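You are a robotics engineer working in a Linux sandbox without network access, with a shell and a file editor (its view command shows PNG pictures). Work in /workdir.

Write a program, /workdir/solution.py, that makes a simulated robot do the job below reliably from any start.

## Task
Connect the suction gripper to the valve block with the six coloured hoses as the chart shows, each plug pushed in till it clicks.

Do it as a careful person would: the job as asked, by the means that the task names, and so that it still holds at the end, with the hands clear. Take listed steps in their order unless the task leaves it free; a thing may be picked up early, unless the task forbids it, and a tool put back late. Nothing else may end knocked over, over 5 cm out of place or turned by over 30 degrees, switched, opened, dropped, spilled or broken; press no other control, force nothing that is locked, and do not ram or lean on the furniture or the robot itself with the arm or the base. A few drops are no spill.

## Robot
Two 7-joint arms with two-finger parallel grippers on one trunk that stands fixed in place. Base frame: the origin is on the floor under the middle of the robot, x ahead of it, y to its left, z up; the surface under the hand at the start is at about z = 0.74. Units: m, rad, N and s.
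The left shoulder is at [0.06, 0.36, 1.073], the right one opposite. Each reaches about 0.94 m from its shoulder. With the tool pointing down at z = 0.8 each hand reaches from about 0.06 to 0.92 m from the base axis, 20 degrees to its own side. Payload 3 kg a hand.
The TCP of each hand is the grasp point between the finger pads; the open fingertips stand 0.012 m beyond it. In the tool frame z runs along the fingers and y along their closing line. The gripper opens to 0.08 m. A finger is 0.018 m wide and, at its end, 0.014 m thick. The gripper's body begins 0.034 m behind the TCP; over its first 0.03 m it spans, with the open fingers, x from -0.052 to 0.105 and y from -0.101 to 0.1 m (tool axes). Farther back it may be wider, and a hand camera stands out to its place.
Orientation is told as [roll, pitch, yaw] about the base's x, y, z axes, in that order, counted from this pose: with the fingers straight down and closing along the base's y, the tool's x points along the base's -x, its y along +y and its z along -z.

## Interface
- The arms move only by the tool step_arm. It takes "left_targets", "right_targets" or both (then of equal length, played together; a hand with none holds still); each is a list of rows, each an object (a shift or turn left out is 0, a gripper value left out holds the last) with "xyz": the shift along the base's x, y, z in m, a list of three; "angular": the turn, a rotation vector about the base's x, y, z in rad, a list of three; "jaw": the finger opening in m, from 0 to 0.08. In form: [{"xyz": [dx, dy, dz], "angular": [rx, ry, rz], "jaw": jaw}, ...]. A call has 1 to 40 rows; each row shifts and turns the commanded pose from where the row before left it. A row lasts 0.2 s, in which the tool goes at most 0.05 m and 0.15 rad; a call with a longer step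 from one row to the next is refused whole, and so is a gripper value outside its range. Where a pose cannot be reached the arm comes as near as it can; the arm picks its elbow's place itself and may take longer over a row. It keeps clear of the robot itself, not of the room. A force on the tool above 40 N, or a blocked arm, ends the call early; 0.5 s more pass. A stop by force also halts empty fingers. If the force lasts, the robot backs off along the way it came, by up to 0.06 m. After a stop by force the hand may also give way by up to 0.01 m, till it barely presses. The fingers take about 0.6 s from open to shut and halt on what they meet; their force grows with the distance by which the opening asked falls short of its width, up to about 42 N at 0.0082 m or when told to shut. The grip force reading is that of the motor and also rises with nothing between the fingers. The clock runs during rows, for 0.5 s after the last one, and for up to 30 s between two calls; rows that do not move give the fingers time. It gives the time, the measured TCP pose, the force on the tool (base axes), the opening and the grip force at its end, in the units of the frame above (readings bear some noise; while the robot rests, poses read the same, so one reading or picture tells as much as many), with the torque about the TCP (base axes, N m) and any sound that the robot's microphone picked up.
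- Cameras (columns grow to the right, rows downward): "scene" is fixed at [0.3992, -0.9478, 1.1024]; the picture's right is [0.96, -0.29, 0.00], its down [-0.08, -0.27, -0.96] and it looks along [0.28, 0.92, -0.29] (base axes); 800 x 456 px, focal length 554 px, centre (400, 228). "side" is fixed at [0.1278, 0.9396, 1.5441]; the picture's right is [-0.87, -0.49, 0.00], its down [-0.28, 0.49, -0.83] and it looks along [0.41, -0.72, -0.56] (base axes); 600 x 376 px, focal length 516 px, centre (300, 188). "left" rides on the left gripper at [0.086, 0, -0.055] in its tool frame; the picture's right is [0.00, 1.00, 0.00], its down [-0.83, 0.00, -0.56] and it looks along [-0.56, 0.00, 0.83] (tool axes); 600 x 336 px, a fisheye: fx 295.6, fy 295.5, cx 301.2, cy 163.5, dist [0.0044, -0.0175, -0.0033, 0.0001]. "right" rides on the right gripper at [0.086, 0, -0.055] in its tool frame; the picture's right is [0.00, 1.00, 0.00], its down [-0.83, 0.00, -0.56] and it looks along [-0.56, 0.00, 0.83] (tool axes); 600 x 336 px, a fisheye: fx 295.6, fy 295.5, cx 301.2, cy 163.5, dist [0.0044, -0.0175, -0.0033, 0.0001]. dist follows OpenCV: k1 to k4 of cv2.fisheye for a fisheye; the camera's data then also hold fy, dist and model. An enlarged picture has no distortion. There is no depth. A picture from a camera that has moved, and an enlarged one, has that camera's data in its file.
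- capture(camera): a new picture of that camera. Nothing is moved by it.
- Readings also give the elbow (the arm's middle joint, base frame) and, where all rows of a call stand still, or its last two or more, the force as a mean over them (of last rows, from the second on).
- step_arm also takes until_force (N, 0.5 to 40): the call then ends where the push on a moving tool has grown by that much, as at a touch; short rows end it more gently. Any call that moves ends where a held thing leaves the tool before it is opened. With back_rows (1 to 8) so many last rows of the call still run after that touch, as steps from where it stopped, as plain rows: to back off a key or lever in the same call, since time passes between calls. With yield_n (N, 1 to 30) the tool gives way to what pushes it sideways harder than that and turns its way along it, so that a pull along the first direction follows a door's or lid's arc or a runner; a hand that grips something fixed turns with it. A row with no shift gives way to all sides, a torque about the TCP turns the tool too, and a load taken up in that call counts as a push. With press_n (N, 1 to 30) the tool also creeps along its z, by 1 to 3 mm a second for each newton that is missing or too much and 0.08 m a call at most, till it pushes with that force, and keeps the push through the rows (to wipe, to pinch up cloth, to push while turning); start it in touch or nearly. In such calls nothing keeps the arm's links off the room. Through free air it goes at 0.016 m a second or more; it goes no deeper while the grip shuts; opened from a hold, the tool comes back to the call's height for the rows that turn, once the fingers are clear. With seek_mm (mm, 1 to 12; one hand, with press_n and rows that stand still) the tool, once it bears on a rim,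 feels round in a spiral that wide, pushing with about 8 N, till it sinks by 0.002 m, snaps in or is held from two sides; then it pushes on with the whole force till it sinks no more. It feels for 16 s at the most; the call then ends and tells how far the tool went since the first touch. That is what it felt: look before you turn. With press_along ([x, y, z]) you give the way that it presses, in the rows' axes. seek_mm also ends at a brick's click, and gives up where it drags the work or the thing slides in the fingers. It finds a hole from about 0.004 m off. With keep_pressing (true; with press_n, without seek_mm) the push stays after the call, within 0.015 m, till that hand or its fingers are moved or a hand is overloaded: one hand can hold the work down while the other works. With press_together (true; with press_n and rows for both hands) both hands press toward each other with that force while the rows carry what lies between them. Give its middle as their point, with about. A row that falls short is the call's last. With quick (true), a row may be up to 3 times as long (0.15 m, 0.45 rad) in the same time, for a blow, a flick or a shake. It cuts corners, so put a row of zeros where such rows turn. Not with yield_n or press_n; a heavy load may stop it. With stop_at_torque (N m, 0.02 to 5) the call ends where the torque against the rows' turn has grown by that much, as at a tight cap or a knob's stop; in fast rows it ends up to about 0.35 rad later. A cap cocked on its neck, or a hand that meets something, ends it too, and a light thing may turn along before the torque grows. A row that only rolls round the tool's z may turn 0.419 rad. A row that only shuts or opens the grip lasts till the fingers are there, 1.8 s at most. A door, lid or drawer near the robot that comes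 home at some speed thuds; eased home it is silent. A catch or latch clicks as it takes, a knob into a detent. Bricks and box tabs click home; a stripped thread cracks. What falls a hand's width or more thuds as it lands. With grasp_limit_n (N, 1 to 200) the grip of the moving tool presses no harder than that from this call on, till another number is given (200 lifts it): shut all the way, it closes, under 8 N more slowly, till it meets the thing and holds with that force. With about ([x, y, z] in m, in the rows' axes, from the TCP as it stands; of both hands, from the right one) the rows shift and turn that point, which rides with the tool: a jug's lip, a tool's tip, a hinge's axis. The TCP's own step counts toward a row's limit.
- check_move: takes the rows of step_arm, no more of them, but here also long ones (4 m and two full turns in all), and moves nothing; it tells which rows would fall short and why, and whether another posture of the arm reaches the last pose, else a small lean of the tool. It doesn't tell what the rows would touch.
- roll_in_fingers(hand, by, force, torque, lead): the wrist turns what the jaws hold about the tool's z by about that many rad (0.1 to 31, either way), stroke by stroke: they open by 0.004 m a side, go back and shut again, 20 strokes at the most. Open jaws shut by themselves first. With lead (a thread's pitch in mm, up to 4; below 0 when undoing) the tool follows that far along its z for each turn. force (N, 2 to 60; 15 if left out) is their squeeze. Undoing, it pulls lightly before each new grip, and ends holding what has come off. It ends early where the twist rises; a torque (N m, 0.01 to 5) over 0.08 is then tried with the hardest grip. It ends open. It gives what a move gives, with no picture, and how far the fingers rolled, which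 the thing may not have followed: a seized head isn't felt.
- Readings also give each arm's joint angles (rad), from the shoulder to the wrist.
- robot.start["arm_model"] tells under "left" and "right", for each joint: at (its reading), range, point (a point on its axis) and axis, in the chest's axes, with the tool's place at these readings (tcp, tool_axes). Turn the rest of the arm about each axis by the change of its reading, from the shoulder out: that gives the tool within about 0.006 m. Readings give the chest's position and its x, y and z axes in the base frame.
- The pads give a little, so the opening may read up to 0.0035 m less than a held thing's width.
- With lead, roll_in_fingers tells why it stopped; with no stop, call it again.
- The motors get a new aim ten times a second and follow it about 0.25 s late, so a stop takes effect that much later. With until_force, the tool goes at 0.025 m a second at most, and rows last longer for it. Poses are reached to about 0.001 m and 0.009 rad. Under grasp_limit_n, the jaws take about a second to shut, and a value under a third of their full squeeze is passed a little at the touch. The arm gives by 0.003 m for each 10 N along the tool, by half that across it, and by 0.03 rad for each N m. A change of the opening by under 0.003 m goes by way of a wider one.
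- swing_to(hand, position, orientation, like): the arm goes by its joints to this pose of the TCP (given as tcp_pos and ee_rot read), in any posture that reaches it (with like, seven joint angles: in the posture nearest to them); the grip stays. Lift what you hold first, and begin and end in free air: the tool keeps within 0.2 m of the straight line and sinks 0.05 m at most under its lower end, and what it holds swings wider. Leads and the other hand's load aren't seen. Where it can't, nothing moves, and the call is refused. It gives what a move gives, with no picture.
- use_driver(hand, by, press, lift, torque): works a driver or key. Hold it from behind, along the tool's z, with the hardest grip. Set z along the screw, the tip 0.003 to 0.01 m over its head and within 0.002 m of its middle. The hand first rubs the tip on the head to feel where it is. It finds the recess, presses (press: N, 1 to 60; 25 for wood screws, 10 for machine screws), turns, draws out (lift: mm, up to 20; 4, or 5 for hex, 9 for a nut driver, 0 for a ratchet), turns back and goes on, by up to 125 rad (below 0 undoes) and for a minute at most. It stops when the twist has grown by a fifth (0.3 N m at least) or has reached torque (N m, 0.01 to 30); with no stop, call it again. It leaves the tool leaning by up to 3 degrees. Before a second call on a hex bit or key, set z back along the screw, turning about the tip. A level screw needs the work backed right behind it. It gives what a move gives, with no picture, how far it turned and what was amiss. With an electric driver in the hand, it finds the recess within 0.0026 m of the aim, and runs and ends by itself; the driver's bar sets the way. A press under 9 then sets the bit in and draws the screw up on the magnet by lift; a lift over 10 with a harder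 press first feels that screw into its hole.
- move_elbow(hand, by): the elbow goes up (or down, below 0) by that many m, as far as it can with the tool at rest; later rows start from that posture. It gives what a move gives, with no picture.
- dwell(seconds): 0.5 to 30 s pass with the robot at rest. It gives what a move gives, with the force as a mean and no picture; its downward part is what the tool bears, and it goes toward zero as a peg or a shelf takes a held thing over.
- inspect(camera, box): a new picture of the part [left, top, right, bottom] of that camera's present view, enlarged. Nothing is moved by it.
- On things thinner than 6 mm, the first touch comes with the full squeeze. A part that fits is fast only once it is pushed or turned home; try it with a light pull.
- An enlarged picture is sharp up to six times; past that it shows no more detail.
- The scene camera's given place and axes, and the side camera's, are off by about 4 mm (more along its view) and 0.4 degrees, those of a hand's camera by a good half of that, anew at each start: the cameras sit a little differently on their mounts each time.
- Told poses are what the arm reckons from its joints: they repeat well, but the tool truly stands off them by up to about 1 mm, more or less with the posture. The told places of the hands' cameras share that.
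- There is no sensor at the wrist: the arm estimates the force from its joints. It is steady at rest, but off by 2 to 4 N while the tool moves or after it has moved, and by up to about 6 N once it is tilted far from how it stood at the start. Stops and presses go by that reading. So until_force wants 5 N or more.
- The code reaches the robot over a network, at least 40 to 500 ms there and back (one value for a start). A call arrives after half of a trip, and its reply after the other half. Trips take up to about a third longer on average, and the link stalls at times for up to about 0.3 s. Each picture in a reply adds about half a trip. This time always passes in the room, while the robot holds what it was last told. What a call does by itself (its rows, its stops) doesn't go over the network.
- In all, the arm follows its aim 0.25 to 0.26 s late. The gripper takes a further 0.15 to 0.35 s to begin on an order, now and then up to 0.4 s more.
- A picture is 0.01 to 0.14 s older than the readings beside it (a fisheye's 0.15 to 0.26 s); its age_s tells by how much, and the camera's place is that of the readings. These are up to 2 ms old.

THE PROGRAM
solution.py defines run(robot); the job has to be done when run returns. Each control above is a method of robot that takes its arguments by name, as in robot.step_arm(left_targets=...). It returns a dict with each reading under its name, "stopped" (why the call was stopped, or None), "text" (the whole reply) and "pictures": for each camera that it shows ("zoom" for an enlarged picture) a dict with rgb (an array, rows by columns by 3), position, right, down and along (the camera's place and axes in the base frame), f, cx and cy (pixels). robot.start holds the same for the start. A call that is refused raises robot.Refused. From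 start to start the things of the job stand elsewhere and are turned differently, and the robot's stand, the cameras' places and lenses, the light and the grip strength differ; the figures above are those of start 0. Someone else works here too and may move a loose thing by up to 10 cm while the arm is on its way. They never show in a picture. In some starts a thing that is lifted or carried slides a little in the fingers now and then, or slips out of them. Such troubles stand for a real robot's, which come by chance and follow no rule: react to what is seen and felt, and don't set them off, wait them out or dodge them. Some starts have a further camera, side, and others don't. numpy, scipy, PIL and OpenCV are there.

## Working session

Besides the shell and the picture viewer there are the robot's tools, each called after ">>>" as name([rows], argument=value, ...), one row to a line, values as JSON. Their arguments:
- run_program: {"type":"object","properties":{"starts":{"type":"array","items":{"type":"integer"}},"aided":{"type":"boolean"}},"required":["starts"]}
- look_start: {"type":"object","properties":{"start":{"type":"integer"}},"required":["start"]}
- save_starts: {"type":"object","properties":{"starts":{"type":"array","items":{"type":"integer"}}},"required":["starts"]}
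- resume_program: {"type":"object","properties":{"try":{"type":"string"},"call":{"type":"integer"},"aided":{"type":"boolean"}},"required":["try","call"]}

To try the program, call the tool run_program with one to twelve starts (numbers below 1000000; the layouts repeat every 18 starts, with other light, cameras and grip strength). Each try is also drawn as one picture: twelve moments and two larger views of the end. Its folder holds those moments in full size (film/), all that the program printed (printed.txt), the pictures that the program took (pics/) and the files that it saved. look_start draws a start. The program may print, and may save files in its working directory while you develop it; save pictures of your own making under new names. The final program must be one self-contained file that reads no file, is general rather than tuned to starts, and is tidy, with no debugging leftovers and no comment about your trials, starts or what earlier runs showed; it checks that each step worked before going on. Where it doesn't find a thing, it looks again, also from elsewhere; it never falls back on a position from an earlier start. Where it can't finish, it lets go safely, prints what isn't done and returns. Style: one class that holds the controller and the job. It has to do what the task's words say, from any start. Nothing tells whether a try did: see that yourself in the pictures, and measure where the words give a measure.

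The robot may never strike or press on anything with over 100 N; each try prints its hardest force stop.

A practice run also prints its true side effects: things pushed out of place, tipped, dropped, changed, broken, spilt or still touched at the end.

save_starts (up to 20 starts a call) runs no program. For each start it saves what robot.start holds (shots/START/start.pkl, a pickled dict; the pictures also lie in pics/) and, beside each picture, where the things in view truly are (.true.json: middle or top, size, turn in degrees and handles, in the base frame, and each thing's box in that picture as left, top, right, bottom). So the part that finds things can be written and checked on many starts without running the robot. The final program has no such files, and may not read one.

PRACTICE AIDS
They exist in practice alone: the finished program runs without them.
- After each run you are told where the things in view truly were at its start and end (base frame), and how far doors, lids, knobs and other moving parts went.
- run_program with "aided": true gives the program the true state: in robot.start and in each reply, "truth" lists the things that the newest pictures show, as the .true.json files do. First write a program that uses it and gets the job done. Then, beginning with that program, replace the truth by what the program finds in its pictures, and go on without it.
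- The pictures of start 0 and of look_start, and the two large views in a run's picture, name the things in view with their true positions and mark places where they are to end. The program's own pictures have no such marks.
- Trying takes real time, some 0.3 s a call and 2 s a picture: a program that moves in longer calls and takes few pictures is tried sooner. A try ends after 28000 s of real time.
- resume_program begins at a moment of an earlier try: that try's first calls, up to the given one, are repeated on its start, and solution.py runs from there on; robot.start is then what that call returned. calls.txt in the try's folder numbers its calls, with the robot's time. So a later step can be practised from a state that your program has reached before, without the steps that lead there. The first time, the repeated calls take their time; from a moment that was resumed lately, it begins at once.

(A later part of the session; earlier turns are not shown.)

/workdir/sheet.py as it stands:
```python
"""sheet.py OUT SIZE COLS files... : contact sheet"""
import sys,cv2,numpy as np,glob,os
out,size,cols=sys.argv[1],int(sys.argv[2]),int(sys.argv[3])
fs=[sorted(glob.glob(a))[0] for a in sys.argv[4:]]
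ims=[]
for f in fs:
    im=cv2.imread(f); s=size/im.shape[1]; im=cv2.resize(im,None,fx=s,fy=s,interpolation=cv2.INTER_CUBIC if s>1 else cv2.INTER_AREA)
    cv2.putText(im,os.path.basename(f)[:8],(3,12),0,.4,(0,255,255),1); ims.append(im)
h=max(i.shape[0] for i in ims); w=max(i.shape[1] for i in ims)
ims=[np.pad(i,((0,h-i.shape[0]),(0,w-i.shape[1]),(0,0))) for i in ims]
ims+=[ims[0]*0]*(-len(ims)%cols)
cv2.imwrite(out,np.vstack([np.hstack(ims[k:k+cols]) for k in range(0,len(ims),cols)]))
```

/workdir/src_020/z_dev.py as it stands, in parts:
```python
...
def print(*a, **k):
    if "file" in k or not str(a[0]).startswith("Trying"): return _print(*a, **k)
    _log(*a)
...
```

```bash
cd /workdir; n=$(grep -n "passed its limit" runs/026_start366/log.txt | head -1 | cut -d: -f1); sed -n "$((n-12)),$((n+12))p" runs/026_start366/log.txt | cut -c1-230; grep -h "plugs_shown" runs/026_*/log.txt | tr -d "{}'" | awk '{m=9; for(i=4;i<=NF;i+=2){v=$i+0; if(v<m)m=v}; printf "%s ", m}'; echo; grep -c "pop\|thud" runs/026_*/log.txt | tr '\n' ' '; ls runs/026_start363/film; cat scn.py
```

```text
            ['heard: snap', 'stopped in row 18 (right hand): the force on the tool changed by as much as was asked; the commanded pose now ']
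 345.5     #158 r n=1  [0.7583, -0.2749, 0.7855] [0.0, -0.098, 0.0] err [-0.3 -1.2  0. ] F [-1.0, 0.4, 1.0] w 0.0241 J [-0.1  0.9  0.3  1.6 -0.4  0.6  0.4]
 347.0     #159 r n=4  [0.7574, -0.2739, 0.891] [0.0, -0.101, -0.002] err [-1.2 -0.2  1. ] F [-0.8, 0.2, 1.2] w 0.0241 J [-0.2  0.7  0.3  1.7 -0.3  0.8  0.3]
 350.9     #160 r n=16  [0.4983, -0.5012, 1.0348] [0.004, -0.005, 0.0] err [-1.3 -0.7 -0.2] F [-0.6, 1.2, 0.7] w 0.0241 J [-0.6 -0.2  0.2  2.4  0.1  0.9 -0.4]
 350.9 push_in l orange seat [ 0.7516  0.0595  0.7824 -0.0006  0.26    0.    ]
 352.4     #161 l n=4  [0.7308, 0.0605, 0.8022] [-0.003, -0.262, 0.003] err [ 0.2  1.  -0.2] F [-0.6, -0.2, -0.6] w 0.0122 J [ 0.6  0.8 -0.2  1.6  0.1  0.5  0.4]
 353.6     #162 l n=3  [0.7306, 0.0607, 0.782] [-0.003, -0.264, 0.003] err [ 0.   1.2 -0.4] F [-0.7, 0.4, -0.3] w 0.0122 J [ 0.6  0.9 -0.2  1.6  0.1  0.4  0.4]
 354.7     #163 l n=2  [0.7302, 0.0597, 0.7828] [-0.003, -0.262, 0.002] err [-0.4  0.2  0.4] F [-0.6, 0.7, -0.4] w 0.0122 J [ 0.6  0.9 -0.2  1.6  0.1  0.4  0.4]
 359.1     #164 l n=19 {'until_force': 23} [0.7585, 0.0592, 0.7763] [0.002, -0.248, 0.0] err [-7.1 -0.3 -6.1] F [-15.5, 0.9, -5.2] w 0.0125 J [ 0.6  1.  -0.2  1.4  0.1  0.5  0.4]
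 376.0     #165 l n=3 {'press_n': 22, 'seek_mm': 6} [0.7628, 0.0608, 0.7822] [0.019, -0.246, -0.005] err [-2.8  1.3 -0.2] F [-12.0, 3.8, 0.1] w 0.0122 J [ 0.6  1.  -0.2  1.4  0.   0.6  0.4]
            ['the left tool went since the first touch: [0.0043, 0.0013, 0.0061]']
 378.8     #166 l n=12 {'until_force': 28} [0.763, 0.0606, 0.7825] [0.023, -0.223, -0.005] err [-12.8  -0.2  -8.7] F [-7.5, 1.9, 1.0] w 0.0122 J [ 0.6  1.  -0.2  1.4  0.   0.6  0.4]
            ['stopped in row 11 (left hand): the force on the tool passed its limit at 40 N (the readings are from after the stop); the commanded pose is now the measured one']
 380.5     #167 l n=5  [0.7318, 0.0607, 0.7817] [0.023, -0.225, -0.007] err [ 1.2  0.1 -0.8] F [-1.3, 0.5, -1.0] w 0.0125 J [ 0.6  0.9 -0.2  1.5  0.   0.5  0.5]
 381.6     #168 l n=2  [0.7309, 0.0593, 0.7823] [0.0, -0.258, 0.0] err [ 0.3 -0.2 -0.1] F [-0.5, 0.7, -0.9] w 0.0125 J [ 0.6  0.9 -0.2  1.6  0.   0.4  0.5]
 386.0     #169 l n=19 {'until_force': 23} [0.7629, 0.0598, 0.7813] [0.003, -0.253, 0.0] err [-2.7  0.3 -1.1] F [-10.8, 4.4, 1.2] w 0.0125 J [ 0.6  1.  -0.2  1.4  0.   0.5  0.4]
 393.6     #170 l n=3 {'press_n': 22, 'seek_mm': 11} [0.7629, 0.0605, 0.7824] [-0.006, -0.237, -0.005] err [-2.7  1.   0. ] F [-2.0, -0.3, -0.3] w 0.0125 J [ 0.5  1.  -0.2  1.4  0.1  0.5  0.4]
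            ['the left tool went since the first touch: [0.0, 0.0006, 0.0011]', 'stopped in row 3 (left hand): it sank and bears again, or is held from two sides; the commanded pose is now the measured one']
 395.7     #171 l n=10 {'until_force': 28} [0.7631, 0.0603, 0.7824] [-0.002, -0.232, -0.002] err [-12.8  -0.2   0. ] F [-5.4, 1.9, -0.6] w 0.0125 J [ 0.5  1.  -0.2  1.4  0.1  0.6  0.4]
            ['stopped in row 7 (left hand): the force on the tool changed by as much as was asked; the commanded pose now li']
 397.4     #172 l n=5  [0.7312, 0.0609, 0.7821] [-0.005, -0.241, -0.009] err [ 0.6  0.6 -0.3] F [-1.3, -0.2, -0.5] w 0.0125 J [ 0.6  0.9 -0.2  1.6  0.   0.5  0.4]
 397.4   !! push_in the orange plug in the left hand did not click
 397.4   !! push_in the orange plug in the left hand did not click
 397.4 Trying again: the orange plug in the left hand did not click.
 397.4 pull_out right orange 
1 1 1 1 0 0 0.98 0.97 0.96 1 1 1 1 0.99 1 0.99 0.97 1 1 1 0.99 0.99 0 0 0.99 0.93 0.95 0.94 
runs/026_start363/log.txt:0 runs/026_start365/log.txt:0 runs/026_start366/log.txt:1 runs/026_start367/log.txt:0 runs/026_start368/log.txt:0 runs/026_start370/log.txt:0 runs/026_start371/log.txt:0 runs/026_start372/log.txt:0 runs/026_start373/log.txt:0 runs/026_start375/log.txt:0 runs/026_start376/log.txt:1 runs/026_start377/log.txt:0 00_0s.png
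01_31s.png
02_54s.png
03_91s.png
04_121s.png
05_161s.png
06_192s.png
07_249s.png
08_318s.png
09_393s.png
10_489s.png
11_596s.png
import sys,glob
from PIL import Image
cam=sys.argv[2] if len(sys.argv)>2 else 'scene'
F=[f for f in sorted(glob.glob('/workdir/runs/'+sys.argv[1]+'/pics/*_%s.png'%cam)) if '000_' not in f]
box=tuple(map(int,sys.argv[3].split(','))) if len(sys.argv)>3 else (330,130,790,440)
w,h=box[2]-box[0],box[3]-box[1]; c=4 if len(F)>6 else 3; k=380/w if c==4 else 480/w; w2,h2=int(w*k),int(h*k)
W=Image.new('RGB',(c*w2,h2*((len(F)+c-1)//c)))
for n,f in enumerate(F): W.paste(Image.open(f).convert('RGB').crop(box).resize((w2,h2),Image.LANCZOS).point(lambda v:255*(v/255)**.7),(n%c*w2,n//c*h2))
W.save('/workdir/v/a.png')
```

```bash
cd /workdir && W=150 ./hl 026 376 | grep -v "drawing\|went since" | cut -c1-170 | sed -n 1,60p; W=150 ./hl 026 366 | grep -v "drawing\|went since" | cut -c1-170 | sed -n '/NEXT orange/,/NEXT green/p' | head -30
```

```text
19 NEXT blue call 15 m001
19 take l: blue READY [.733 .329 .754 1.623 .15] c=.00 > lR c=.00 1.52 m002
44 take r: blue READY [.756 -.043 .755 -1.472 .26] jaw=.022 c=.30 > rS c=.30 1.45 m004 | IN r | IN l
96 NEXT black call 47 m005
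96 take r: black hose [.744 -.11 .754 -1.45 .2] d=.264 jaw=.017 c=4.07 > rh d=.264 c=4.07 m006
114 laying r: ([.654, -.228, .774, -1.571, .2 ,])
138 take l: black SHALLOW [.692 -.107 .757 -.571 .1] c=.30 > lS c=.30 1.6 m008
163 take r: black SHALLOW [.633 -.299 .757 -1.429 .1] c=.30 > rS c=.30 1.51 m010 | IN l
241 Trying again: the black plug in the left hand did not click.
241 laying l: ([.634, .34 , .778, 1.571, .1 ,]), r: ([.634, -.22 , .82 , -1.571, .1 ,])
261 take l: black READY [.633 .352 .755 1.724 .26] c=.00 > lR c=.00 1.57 m012 | IN r
362 Trying again: the black plug in the left hand did not click.
362 pull_out right black
[heard: pop]
380 laying l: ([.634, .34 , .775, 1.571, .26 ,]), r: ([.634, -.22 , .82 , -1.571, .26 ,])
399 take l: black READY [.634 .349 .755 .523 .26] c=.00 > lR c=.00 1.39 m014 | IN l | IN r
445 check_ports
450 plugs_shown blue: 1.0, red: .0, yellow: .0, green: .0, black: 1.0, orange: .0
450 plugs_shown blue: 1.0, red: .0, yellow: .0, green: .0, black: 1.0, orange: .0
454 NEXT yellow call 166 m015
454 take l: yellow plug [.695 .338 .753 1.435 0.] d=-.014 c=1.73 > lS c=.30 1.34 m016
477 take r: yellow READY [.695 -.076 .755 -1.537 .26] c=.00 > rR c=.00 1.5 m018 | IN l | IN r
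529 NEXT orange call 198 m019
529 take l: orange READY [.643 .221 .755 1.47 .26] c=.00, r: orange READY [.626 -.376 .755 -1.613 .26] c=.00 > lR c=.00 1.5 m020 > rR c=.00 1.52 m021 | IN l | IN r
593 NEXT green call 228 m022
593 take r: green READY [.56 -.356 .755 -1.707 .26] c=.00, l: green SHALLOW [.572 .243 .757 1.526 .1] c=.30 > rR c=.00 1.49 m023 > lS c=.30 1.53 m024 | IN l | IN r
656 NEXT red call 257 m025
656 take l: red READY [.559 .389 .755 1.601 .26] c=.00, r: red SHALLOW [.561 -.21 .757 -1.599 .1] c=.30 > lR c=.00 1.51 m026 > rS c=.30 1.53 m027 | IN r | IN l
713 check_ports
717 plugs_shown blue: 1.0, red: .99, yellow: 1.0, green: 1.0, black: 1.0, orange: 1.0
717 plugs_shown blue: 1.0, red: .93, yellow: 1.0, green: 1.0, black: 1.0, orange: 1.0
721 END wall 1622
305 NEXT orange call 140 m017
305 take l: orange READY [.589 .228 .755 1.623 .26] c=.00, r: orange READY [.65 -.366 .755 -1.356 .26] jaw=.023 c=.10 > lR c=.00 1.52 m018 > rS c=.30 1.53 m019 | IN r | I
[stopped in row 11 (left hand): the force on the tool passed its limit at 40 N (the readings are from after the stop); the commanded pose is now the measured one]
397 Trying again: the orange plug in the left hand did not click.
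397 pull_out right orange
[heard: pop]
416 laying l: ([.634, .301, .774, 1.571, .26 ,]), r: ([.634, -.26 , .82 , -1.571, .26 ,])
433 take l: orange READY [.629 .292 .755 1.153 .26] c=.00 > lR c=.00 1.5 m021 | IN l | IN r
478 check_ports
482 plugs_shown blue: 1.0, red: .0, yellow: 1.0, green: .0, black: .99, orange: 1.0
482 plugs_shown blue: 1.0, red: .0, yellow: 1.0, green: .0, black: 1.0, orange: 1.0
486 NEXT green call 211 m022
```

```bash
cd /workdir && python - <<'E'
from PIL import Image
import glob
print(Image.open(glob.glob('runs/026_start363/film/11_*')[0]).size, Image.open('runs/026_start363/film.png').size)
E
ls runs/026_start363/pics | tail -6
```

```text
(640, 400) (1280, 1000)
292_right.json
292_right.png
313_left.json
313_left.png
314_right.json
314_right.png
```

```bash
cd /workdir && awk '{t=$1+0} t>0{c=t} (c>=142 && c<=150) || (c>=184 && c<=242) || (c>=268 && c<=276) || (c>=305 && c<=363) || (c>=410&&c<=445)' runs/026_start376/log.txt | sed 's/ J \[.*//; s/; the commanded.*//' | cut -c1-200 | grep -v "ends \|_map"
```

```text
 146.4     #64 l n=19  [0.6929, -0.11, 0.8169] [-0.005, -0.106, -0.574] err [ 0.9 -3.4 -0.4] F [-1.1, 0.0, -0.9] w 0.0259
 146.4     #64 r n=19  [0.5015, -0.382, 1.0353] [0.002, 0.004, -0.002] err [ 1.3 -0.8  0.3] F [-0.2, 2.0, 0.4] w 0.0799
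 146.4 close l black SHALLOW [ 0.694 -0.112  0.757 -0.614  0.1    0.   ] d=0.009 jaw=0.026 c=0.30 1.6 m008_close.jpg
 148.2     #66 l n=2  [0.6941, -0.1144, 0.7968] [-0.005, -0.108, -0.616] err [ 0.5 -2.9 -0.5] F [-1.1, 1.4, 0.8] w 0.0259
 149.5     #67 l n=3  [0.6944, -0.1142, 0.7771] [-0.005, -0.108, -0.616] err [ 0.8 -2.7 -0.2] F [-1.3, 0.0, 0.7] w 0.0259
 185.0     #81 l n=26  [0.7323, 0.0975, 0.8496] [0.002, -0.103, 0.012] err [-0.4  0.9 -0.4] F [0.2, -0.5, -0.4] w 0.0126
 185.0     #81 r n=26  [0.7341, -0.3521, 0.8495] [0.0, -0.103, -0.005] err [ 1.  -0.7 -0.5] F [1.4, -1.0, -1.3] w 0.0122
 185.0 push_in l black seat [0.7537 0.0968 0.7858 0.0101 0.1    0.    ]
 186.6     #82 l n=4  [0.7317, 0.0975, 0.8051] [0.002, -0.103, 0.004] err [-1.   0.9 -0.7] F [-1.1, 0.4, 0.3] w 0.0126
 187.9     #83 l n=3  [0.7321, 0.0975, 0.7858] [0.002, -0.103, 0.004] err [-0.6  0.9  0. ] F [-2.0, 0.2, -0.3] w 0.0126
 189.1     #84 l n=2  [0.7331, 0.0967, 0.7855] [-0.007, -0.1, 0.014] err [ 0.4  0.1 -0.3] F [-1.1, 0.2, -0.6] w 0.0126
 192.5     #85 l n=19 {'until_force': 23} [0.7479, 0.0964, 0.7842] [-0.007, -0.093, 0.014] err [-19.8  -0.6  -1.6] F [-0.6, 0.2, -1.0] w 0.0124
            ['stopped in row 14 (left hand): the force on the tool changed by as much as was asked
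 209.9     #86 l n=3 {'press_n': 22, 'seek_mm': 6} [0.7543, 0.0982, 0.7774] [-0.003, -0.124, 0.002] err [ 6.4  1.8 -6.8] F [-8.7, -1.8, -3.0] w 0.0124
            ['the left tool went since the first touch: [0.0058, 0.0018, -0.0081]']
 212.1     #87 l n=12 {'until_force': 28} [0.7544, 0.0984, 0.778] [-0.005, -0.128, -0.002] err [-12.9   0.1  -8.4] F [-0.3, -1.9, -1.0] w 0.0124
            ['stopped in row 7 (left hand): the force on the tool changed by as much as was asked
 213.6     #88 l n=4  [0.7327, 0.1, 0.7787] [-0.01, -0.134, 0.007] err [0.  1.8 0.7] F [-0.9, -0.1, -0.7] w 0.0126
 214.7     #89 l n=2  [0.7318, 0.0985, 0.7862] [-0.005, -0.107, 0.016] err [-0.9  1.9  0.4] F [-0.5, 1.3, -0.5] w 0.0126
 215.9     #90 l n=2  [0.7332, 0.0963, 0.7859] [-0.002, -0.1, 0.007] err [ 0.5 -0.3  0.1] F [0.5, 0.9, -0.6] w 0.0126
 219.7     #91 l n=19 {'until_force': 23} [0.7509, 0.0959, 0.7808] [0.002, -0.085, 0.007] err [-16.8  -1.1  -5. ] F [-2.1, 0.8, -0.3] w 0.0126
            ['stopped in row 15 (left hand): the force on the tool changed by as much as was asked
 237.0     #92 l n=3 {'press_n': 22, 'seek_mm': 11} [0.7538, 0.0909, 0.7831] [0.014, -0.085, 0.002] err [ 2.9 -5.   2.3] F [-9.3, 1.2, 2.3] w 0.0126
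            ['the left tool went since the first touch: [0.0022, -0.0043, 0.0021]']
 240.2     #93 l n=12 {'until_force': 28} [0.7647, 0.091, 0.7872] [0.016, -0.076, -0.002] err [-2.1 -0.  -4.9] F [-14.9, 0.8, -4.1] w 0.0126
 241.9     #94 l n=5  [0.7361, 0.0919, 0.7921] [0.014, -0.084, 0.002] err [3.3 1.2 0. ] F [0.0, -0.3, 0.7] w 0.0126
 241.9   !! push_in the black plug in the left hand did not click
 241.9   !! push_in the black plug in the left hand did not click
 241.9 Trying again: the black plug in the left hand did not click.
 241.9 lay_out left 
 241.9 laying {'l': array([0.634, 0.34 , 0.778, 1.571, 0.1  , 0.   ]), 'r': array([ 0.634, -0.22 ,  0.82 , -1.571,  0.1  ,  0.   ])}
 268.5     #101 l n=23  [0.6321, 0.3531, 0.8119] [0.0, -0.26, 1.724] err [-0.7  0.9 -2.8] F [-0.9, -0.2, 0.3] w 0.0265
 268.5 close l black READY [0.634 0.36  0.755 1.878 0.26  0.   ] d=0.009 jaw=0.026 c=0.00 1.57 m012_close.jpg
 270.3     #103 l n=3  [0.6332, 0.3606, 0.7921] [0.002, -0.258, 1.876] err [-0.6  0.6 -2.6] F [-1.9, 0.9, 0.6] w 0.0265
 271.7     #104 l n=3  [0.6329, 0.361, 0.772] [0.002, -0.26, 1.874] err [-0.9  1.  -2.7] F [-0.6, 0.2, 0.8] w 0.0265
 272.8     #105 l n=2  [0.6337, 0.3594, 0.7749] [0.003, -0.26, 1.874] err [-0.1 -0.6  0.2] F [-0.6, 0.9, 0.4] w 0.0265
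 276.0     #106 l n=12 {'until_force': 8} [0.6341, 0.3599, 0.7546] [0.003, -0.26, 1.883] err [ 0.3 -0.1 -0.1] F [-0.9, 0.5, -1.4] w 0.0265
 306.7     #115 r n=14  [0.5005, -0.5014, 1.0346] [-0.002, 0.0, 0.004] err [ 0.3 -0.2 -0.4] F [-1.0, -0.7, 0.3] w 0.0241
 306.7 push_in l black seat [0.7528 0.0968 0.7826 0.0101 0.26   0.    ]
 308.2     #116 l n=4  [0.7327, 0.0968, 0.8031] [-0.004, -0.262, 0.019] err [0.9 0.2 0.5] F [-0.2, 0.9, -1.0] w 0.0124
 309.6     #117 l n=3  [0.7321, 0.0967, 0.7825] [-0.004, -0.262, 0.018] err [ 0.3  0.1 -0.1] F [-0.5, 0.7, 0.6] w 0.0124
 312.9     #118 l n=19 {'until_force': 23} [0.7473, 0.0964, 0.782] [-0.004, -0.262, 0.018] err [-19.5  -0.6  -0.6] F [-1.4, 0.4, -2.0] w 0.0124
            ['stopped in row 13 (left hand): the force on the tool changed by as much as was asked
 330.3     #119 l n=3 {'press_n': 22, 'seek_mm': 6} [0.7475, 0.0974, 0.7889] [0.0, -0.256, 0.019] err [0.2 1.  6.9] F [-10.2, 3.1, -1.5] w 0.0124
            ['the left tool went since the first touch: [0.0, 0.0012, 0.0067]']
 333.4     #120 l n=12 {'until_force': 28} [0.7571, 0.0968, 0.7766] [0.0, -0.255, 0.017] err [-3.4 -0.7 -3.3] F [-20.3, 2.8, -3.6] w 0.0128
 335.0     #121 l n=4  [0.735, 0.0964, 0.782] [-0.003, -0.262, 0.017] err [ 3.2 -0.8  2.1] F [-1.5, 1.8, -0.1] w 0.0128
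 336.1     #122 l n=2  [0.7345, 0.0956, 0.7839] [-0.002, -0.26, 0.009] err [ 2.7 -1.   1.3] F [-0.6, 1.9, -0.4] w 0.0128
 337.2     #123 l n=2  [0.733, 0.0963, 0.7828] [-0.003, -0.262, 0.011] err [ 1.2 -0.3  0.2] F [-0.8, 1.8, 0.1] w 0.0128
 341.8     #124 l n=19 {'until_force': 23} [0.7607, 0.0965, 0.7795] [-0.002, -0.258, 0.011] err [-6.1 -0.5 -3.1] F [-19.8, 4.1, -1.5] w 0.013
 358.8     #125 l n=3 {'press_n': 22, 'seek_mm': 11} [0.7608, 0.095, 0.7862] [-0.004, -0.264, 0.012] err [-6.  -2.   3.6] F [-7.7, 2.9, -0.3] w 0.013
            ['the left tool went since the first touch: [0.0, -0.0015, 0.0066]']
 361.1     #126 l n=12 {'until_force': 28} [0.7622, 0.093, 0.7836] [-0.005, -0.266, 0.009] err [-11.6  -2.1   6.4] F [-4.6, 1.0, 1.4] w 0.013
            ['stopped in row 8 (left hand): the force on the tool changed by as much as was asked
 362.8     #127 l n=5  [0.733, 0.0936, 0.7841] [-0.005, -0.264, 0.009] err [1.2 0.9 0.5] F [1.1, 0.6, -0.4] w 0.013
 362.8   !! push_in the black plug in the left hand did not click
 362.8   !! push_in the black plug in the left hand did not click
 362.8 Trying again: the black plug in the left hand did not click.
 362.8 pull_out right black 
 412.8     #146 l n=12 {'until_force': 8} [0.6387, 0.3505, 0.7546] [0.0, -0.262, 0.517] err [-0.1 -0.1 -0.1] F [-0.9, 0.8, 0.2] w 0.0261
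 413.9     #147 l n=1  [0.6387, 0.3505, 0.7546] [0.0, -0.262, 0.517] err [-0.1 -0.1 -0.1] F [-0.9, 0.8, 0.0] w 0.0126
 413.9 gripped l 0.0126
 413.9 carry_to_ports black 
 420.1     #148 l n=27  [0.7328, 0.0975, 0.8501] [-0.003, -0.26, 0.012] err [1.  0.9 0.1] F [-0.2, -0.2, -1.0] w 0.0124
 420.1     #148 r n=27  [0.7325, -0.3501, 0.8493] [0.0, -0.263, 0.002] err [ 0.3  1.3 -0.7] F [0.2, 0.0, 0.0] w 0.0124
 420.1 push_in l black seat [0.7528 0.0968 0.7826 0.0101 0.26   0.    ]
 421.6     #149 l n=4  [0.7323, 0.0976, 0.803] [-0.003, -0.26, 0.012] err [0.5 1.  0.4] F [-1.0, 1.0, -1.8] w 0.0124
 422.9     #150 l n=3  [0.7326, 0.0968, 0.7826] [-0.003, -0.26, 0.012] err [ 0.8  0.2 -0. ] F [-0.1, 0.1, -1.3] w 0.0124
 426.8     #151 l n=19 {'until_force': 23} [0.7538, 0.0978, 0.7836] [-0.002, -0.255, 0.012] err [-13.    0.8   1. ] F [-7.0, 1.7, -1.9] w 0.0124
            ['heard: snap', 'stopped in row 15 (left hand): the force on the tool changed by as much as was asked
 428.6     #152 l n=1  [0.7538, 0.0978, 0.7837] [-0.002, -0.255, 0.012] err [0.  0.  0.1] F [-2.8, 0.7, -2.2] w 0.0236
 430.3     #153 l n=5  [0.7543, 0.0969, 0.8893] [-0.002, -0.258, 0.012] err [ 0.5 -0.9 -0.7] F [-1.7, 0.2, 0.3] w 0.0236
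 434.3     #154 l n=16  [0.5004, 0.3979, 1.0348] [0.004, -0.007, -0.003] err [ 0.2 -0.9 -0.2] F [-0.5, 0.6, 0.0] w 0.0236
 434.3 push_in r black seat [ 0.7532 -0.3514  0.7823  0.0005  0.26    0.    ]
 435.8     #155 r n=4  [0.7323, -0.3503, 0.8015] [0.0, -0.263, 0.002] err [ 0.1  1.1 -0.8] F [0.5, -0.1, -0.1] w 0.0124
 437.2     #156 r n=3  [0.7326, -0.35, 0.7815] [0.0, -0.263, 0.002] err [ 0.4  1.4 -0.8] F [-0.1, 0.9, 0.0] w 0.0124
 438.3     #157 r n=2  [0.7328, -0.3518, 0.7826] [0.0, -0.263, 0.002] err [ 0.6 -0.4  0.3] F [-0.1, 0.6, 0.0] w 0.0124
 442.4     #158 r n=19 {'until_force': 23} [0.7532, -0.3502, 0.7825] [0.003, -0.251, 0.005] err [-14.    1.2   0.2] F [-2.1, 4.3, -1.9] w 0.0124
            ['heard: snap', 'stopped in row 16 (right hand): the force on the tool changed by as much as was asked
 443.7     #159 r n=1  [0.7537, -0.3514, 0.7823] [-0.002, -0.26, -0.001] err [ 0.5 -1.2 -0.2] F [0.3, 0.6, -1.1] w 0.0236
```

```bash
cd /workdir && python sheet.py v/a.png 400 3 runs/026_start376/m008*.jpg runs/026_start376/m012*.jpg runs/026_start376/m014*.jpg runs/026_start376/film/0[5-7]*.png; ls runs/026_start376/film
```

```text
00_0s.png
01_38s.png
02_66s.png
03_88s.png
04_125s.png
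05_164s.png
06_237s.png
07_300s.png
08_400s.png
09_471s.png
10_594s.png
11_722s.png
```

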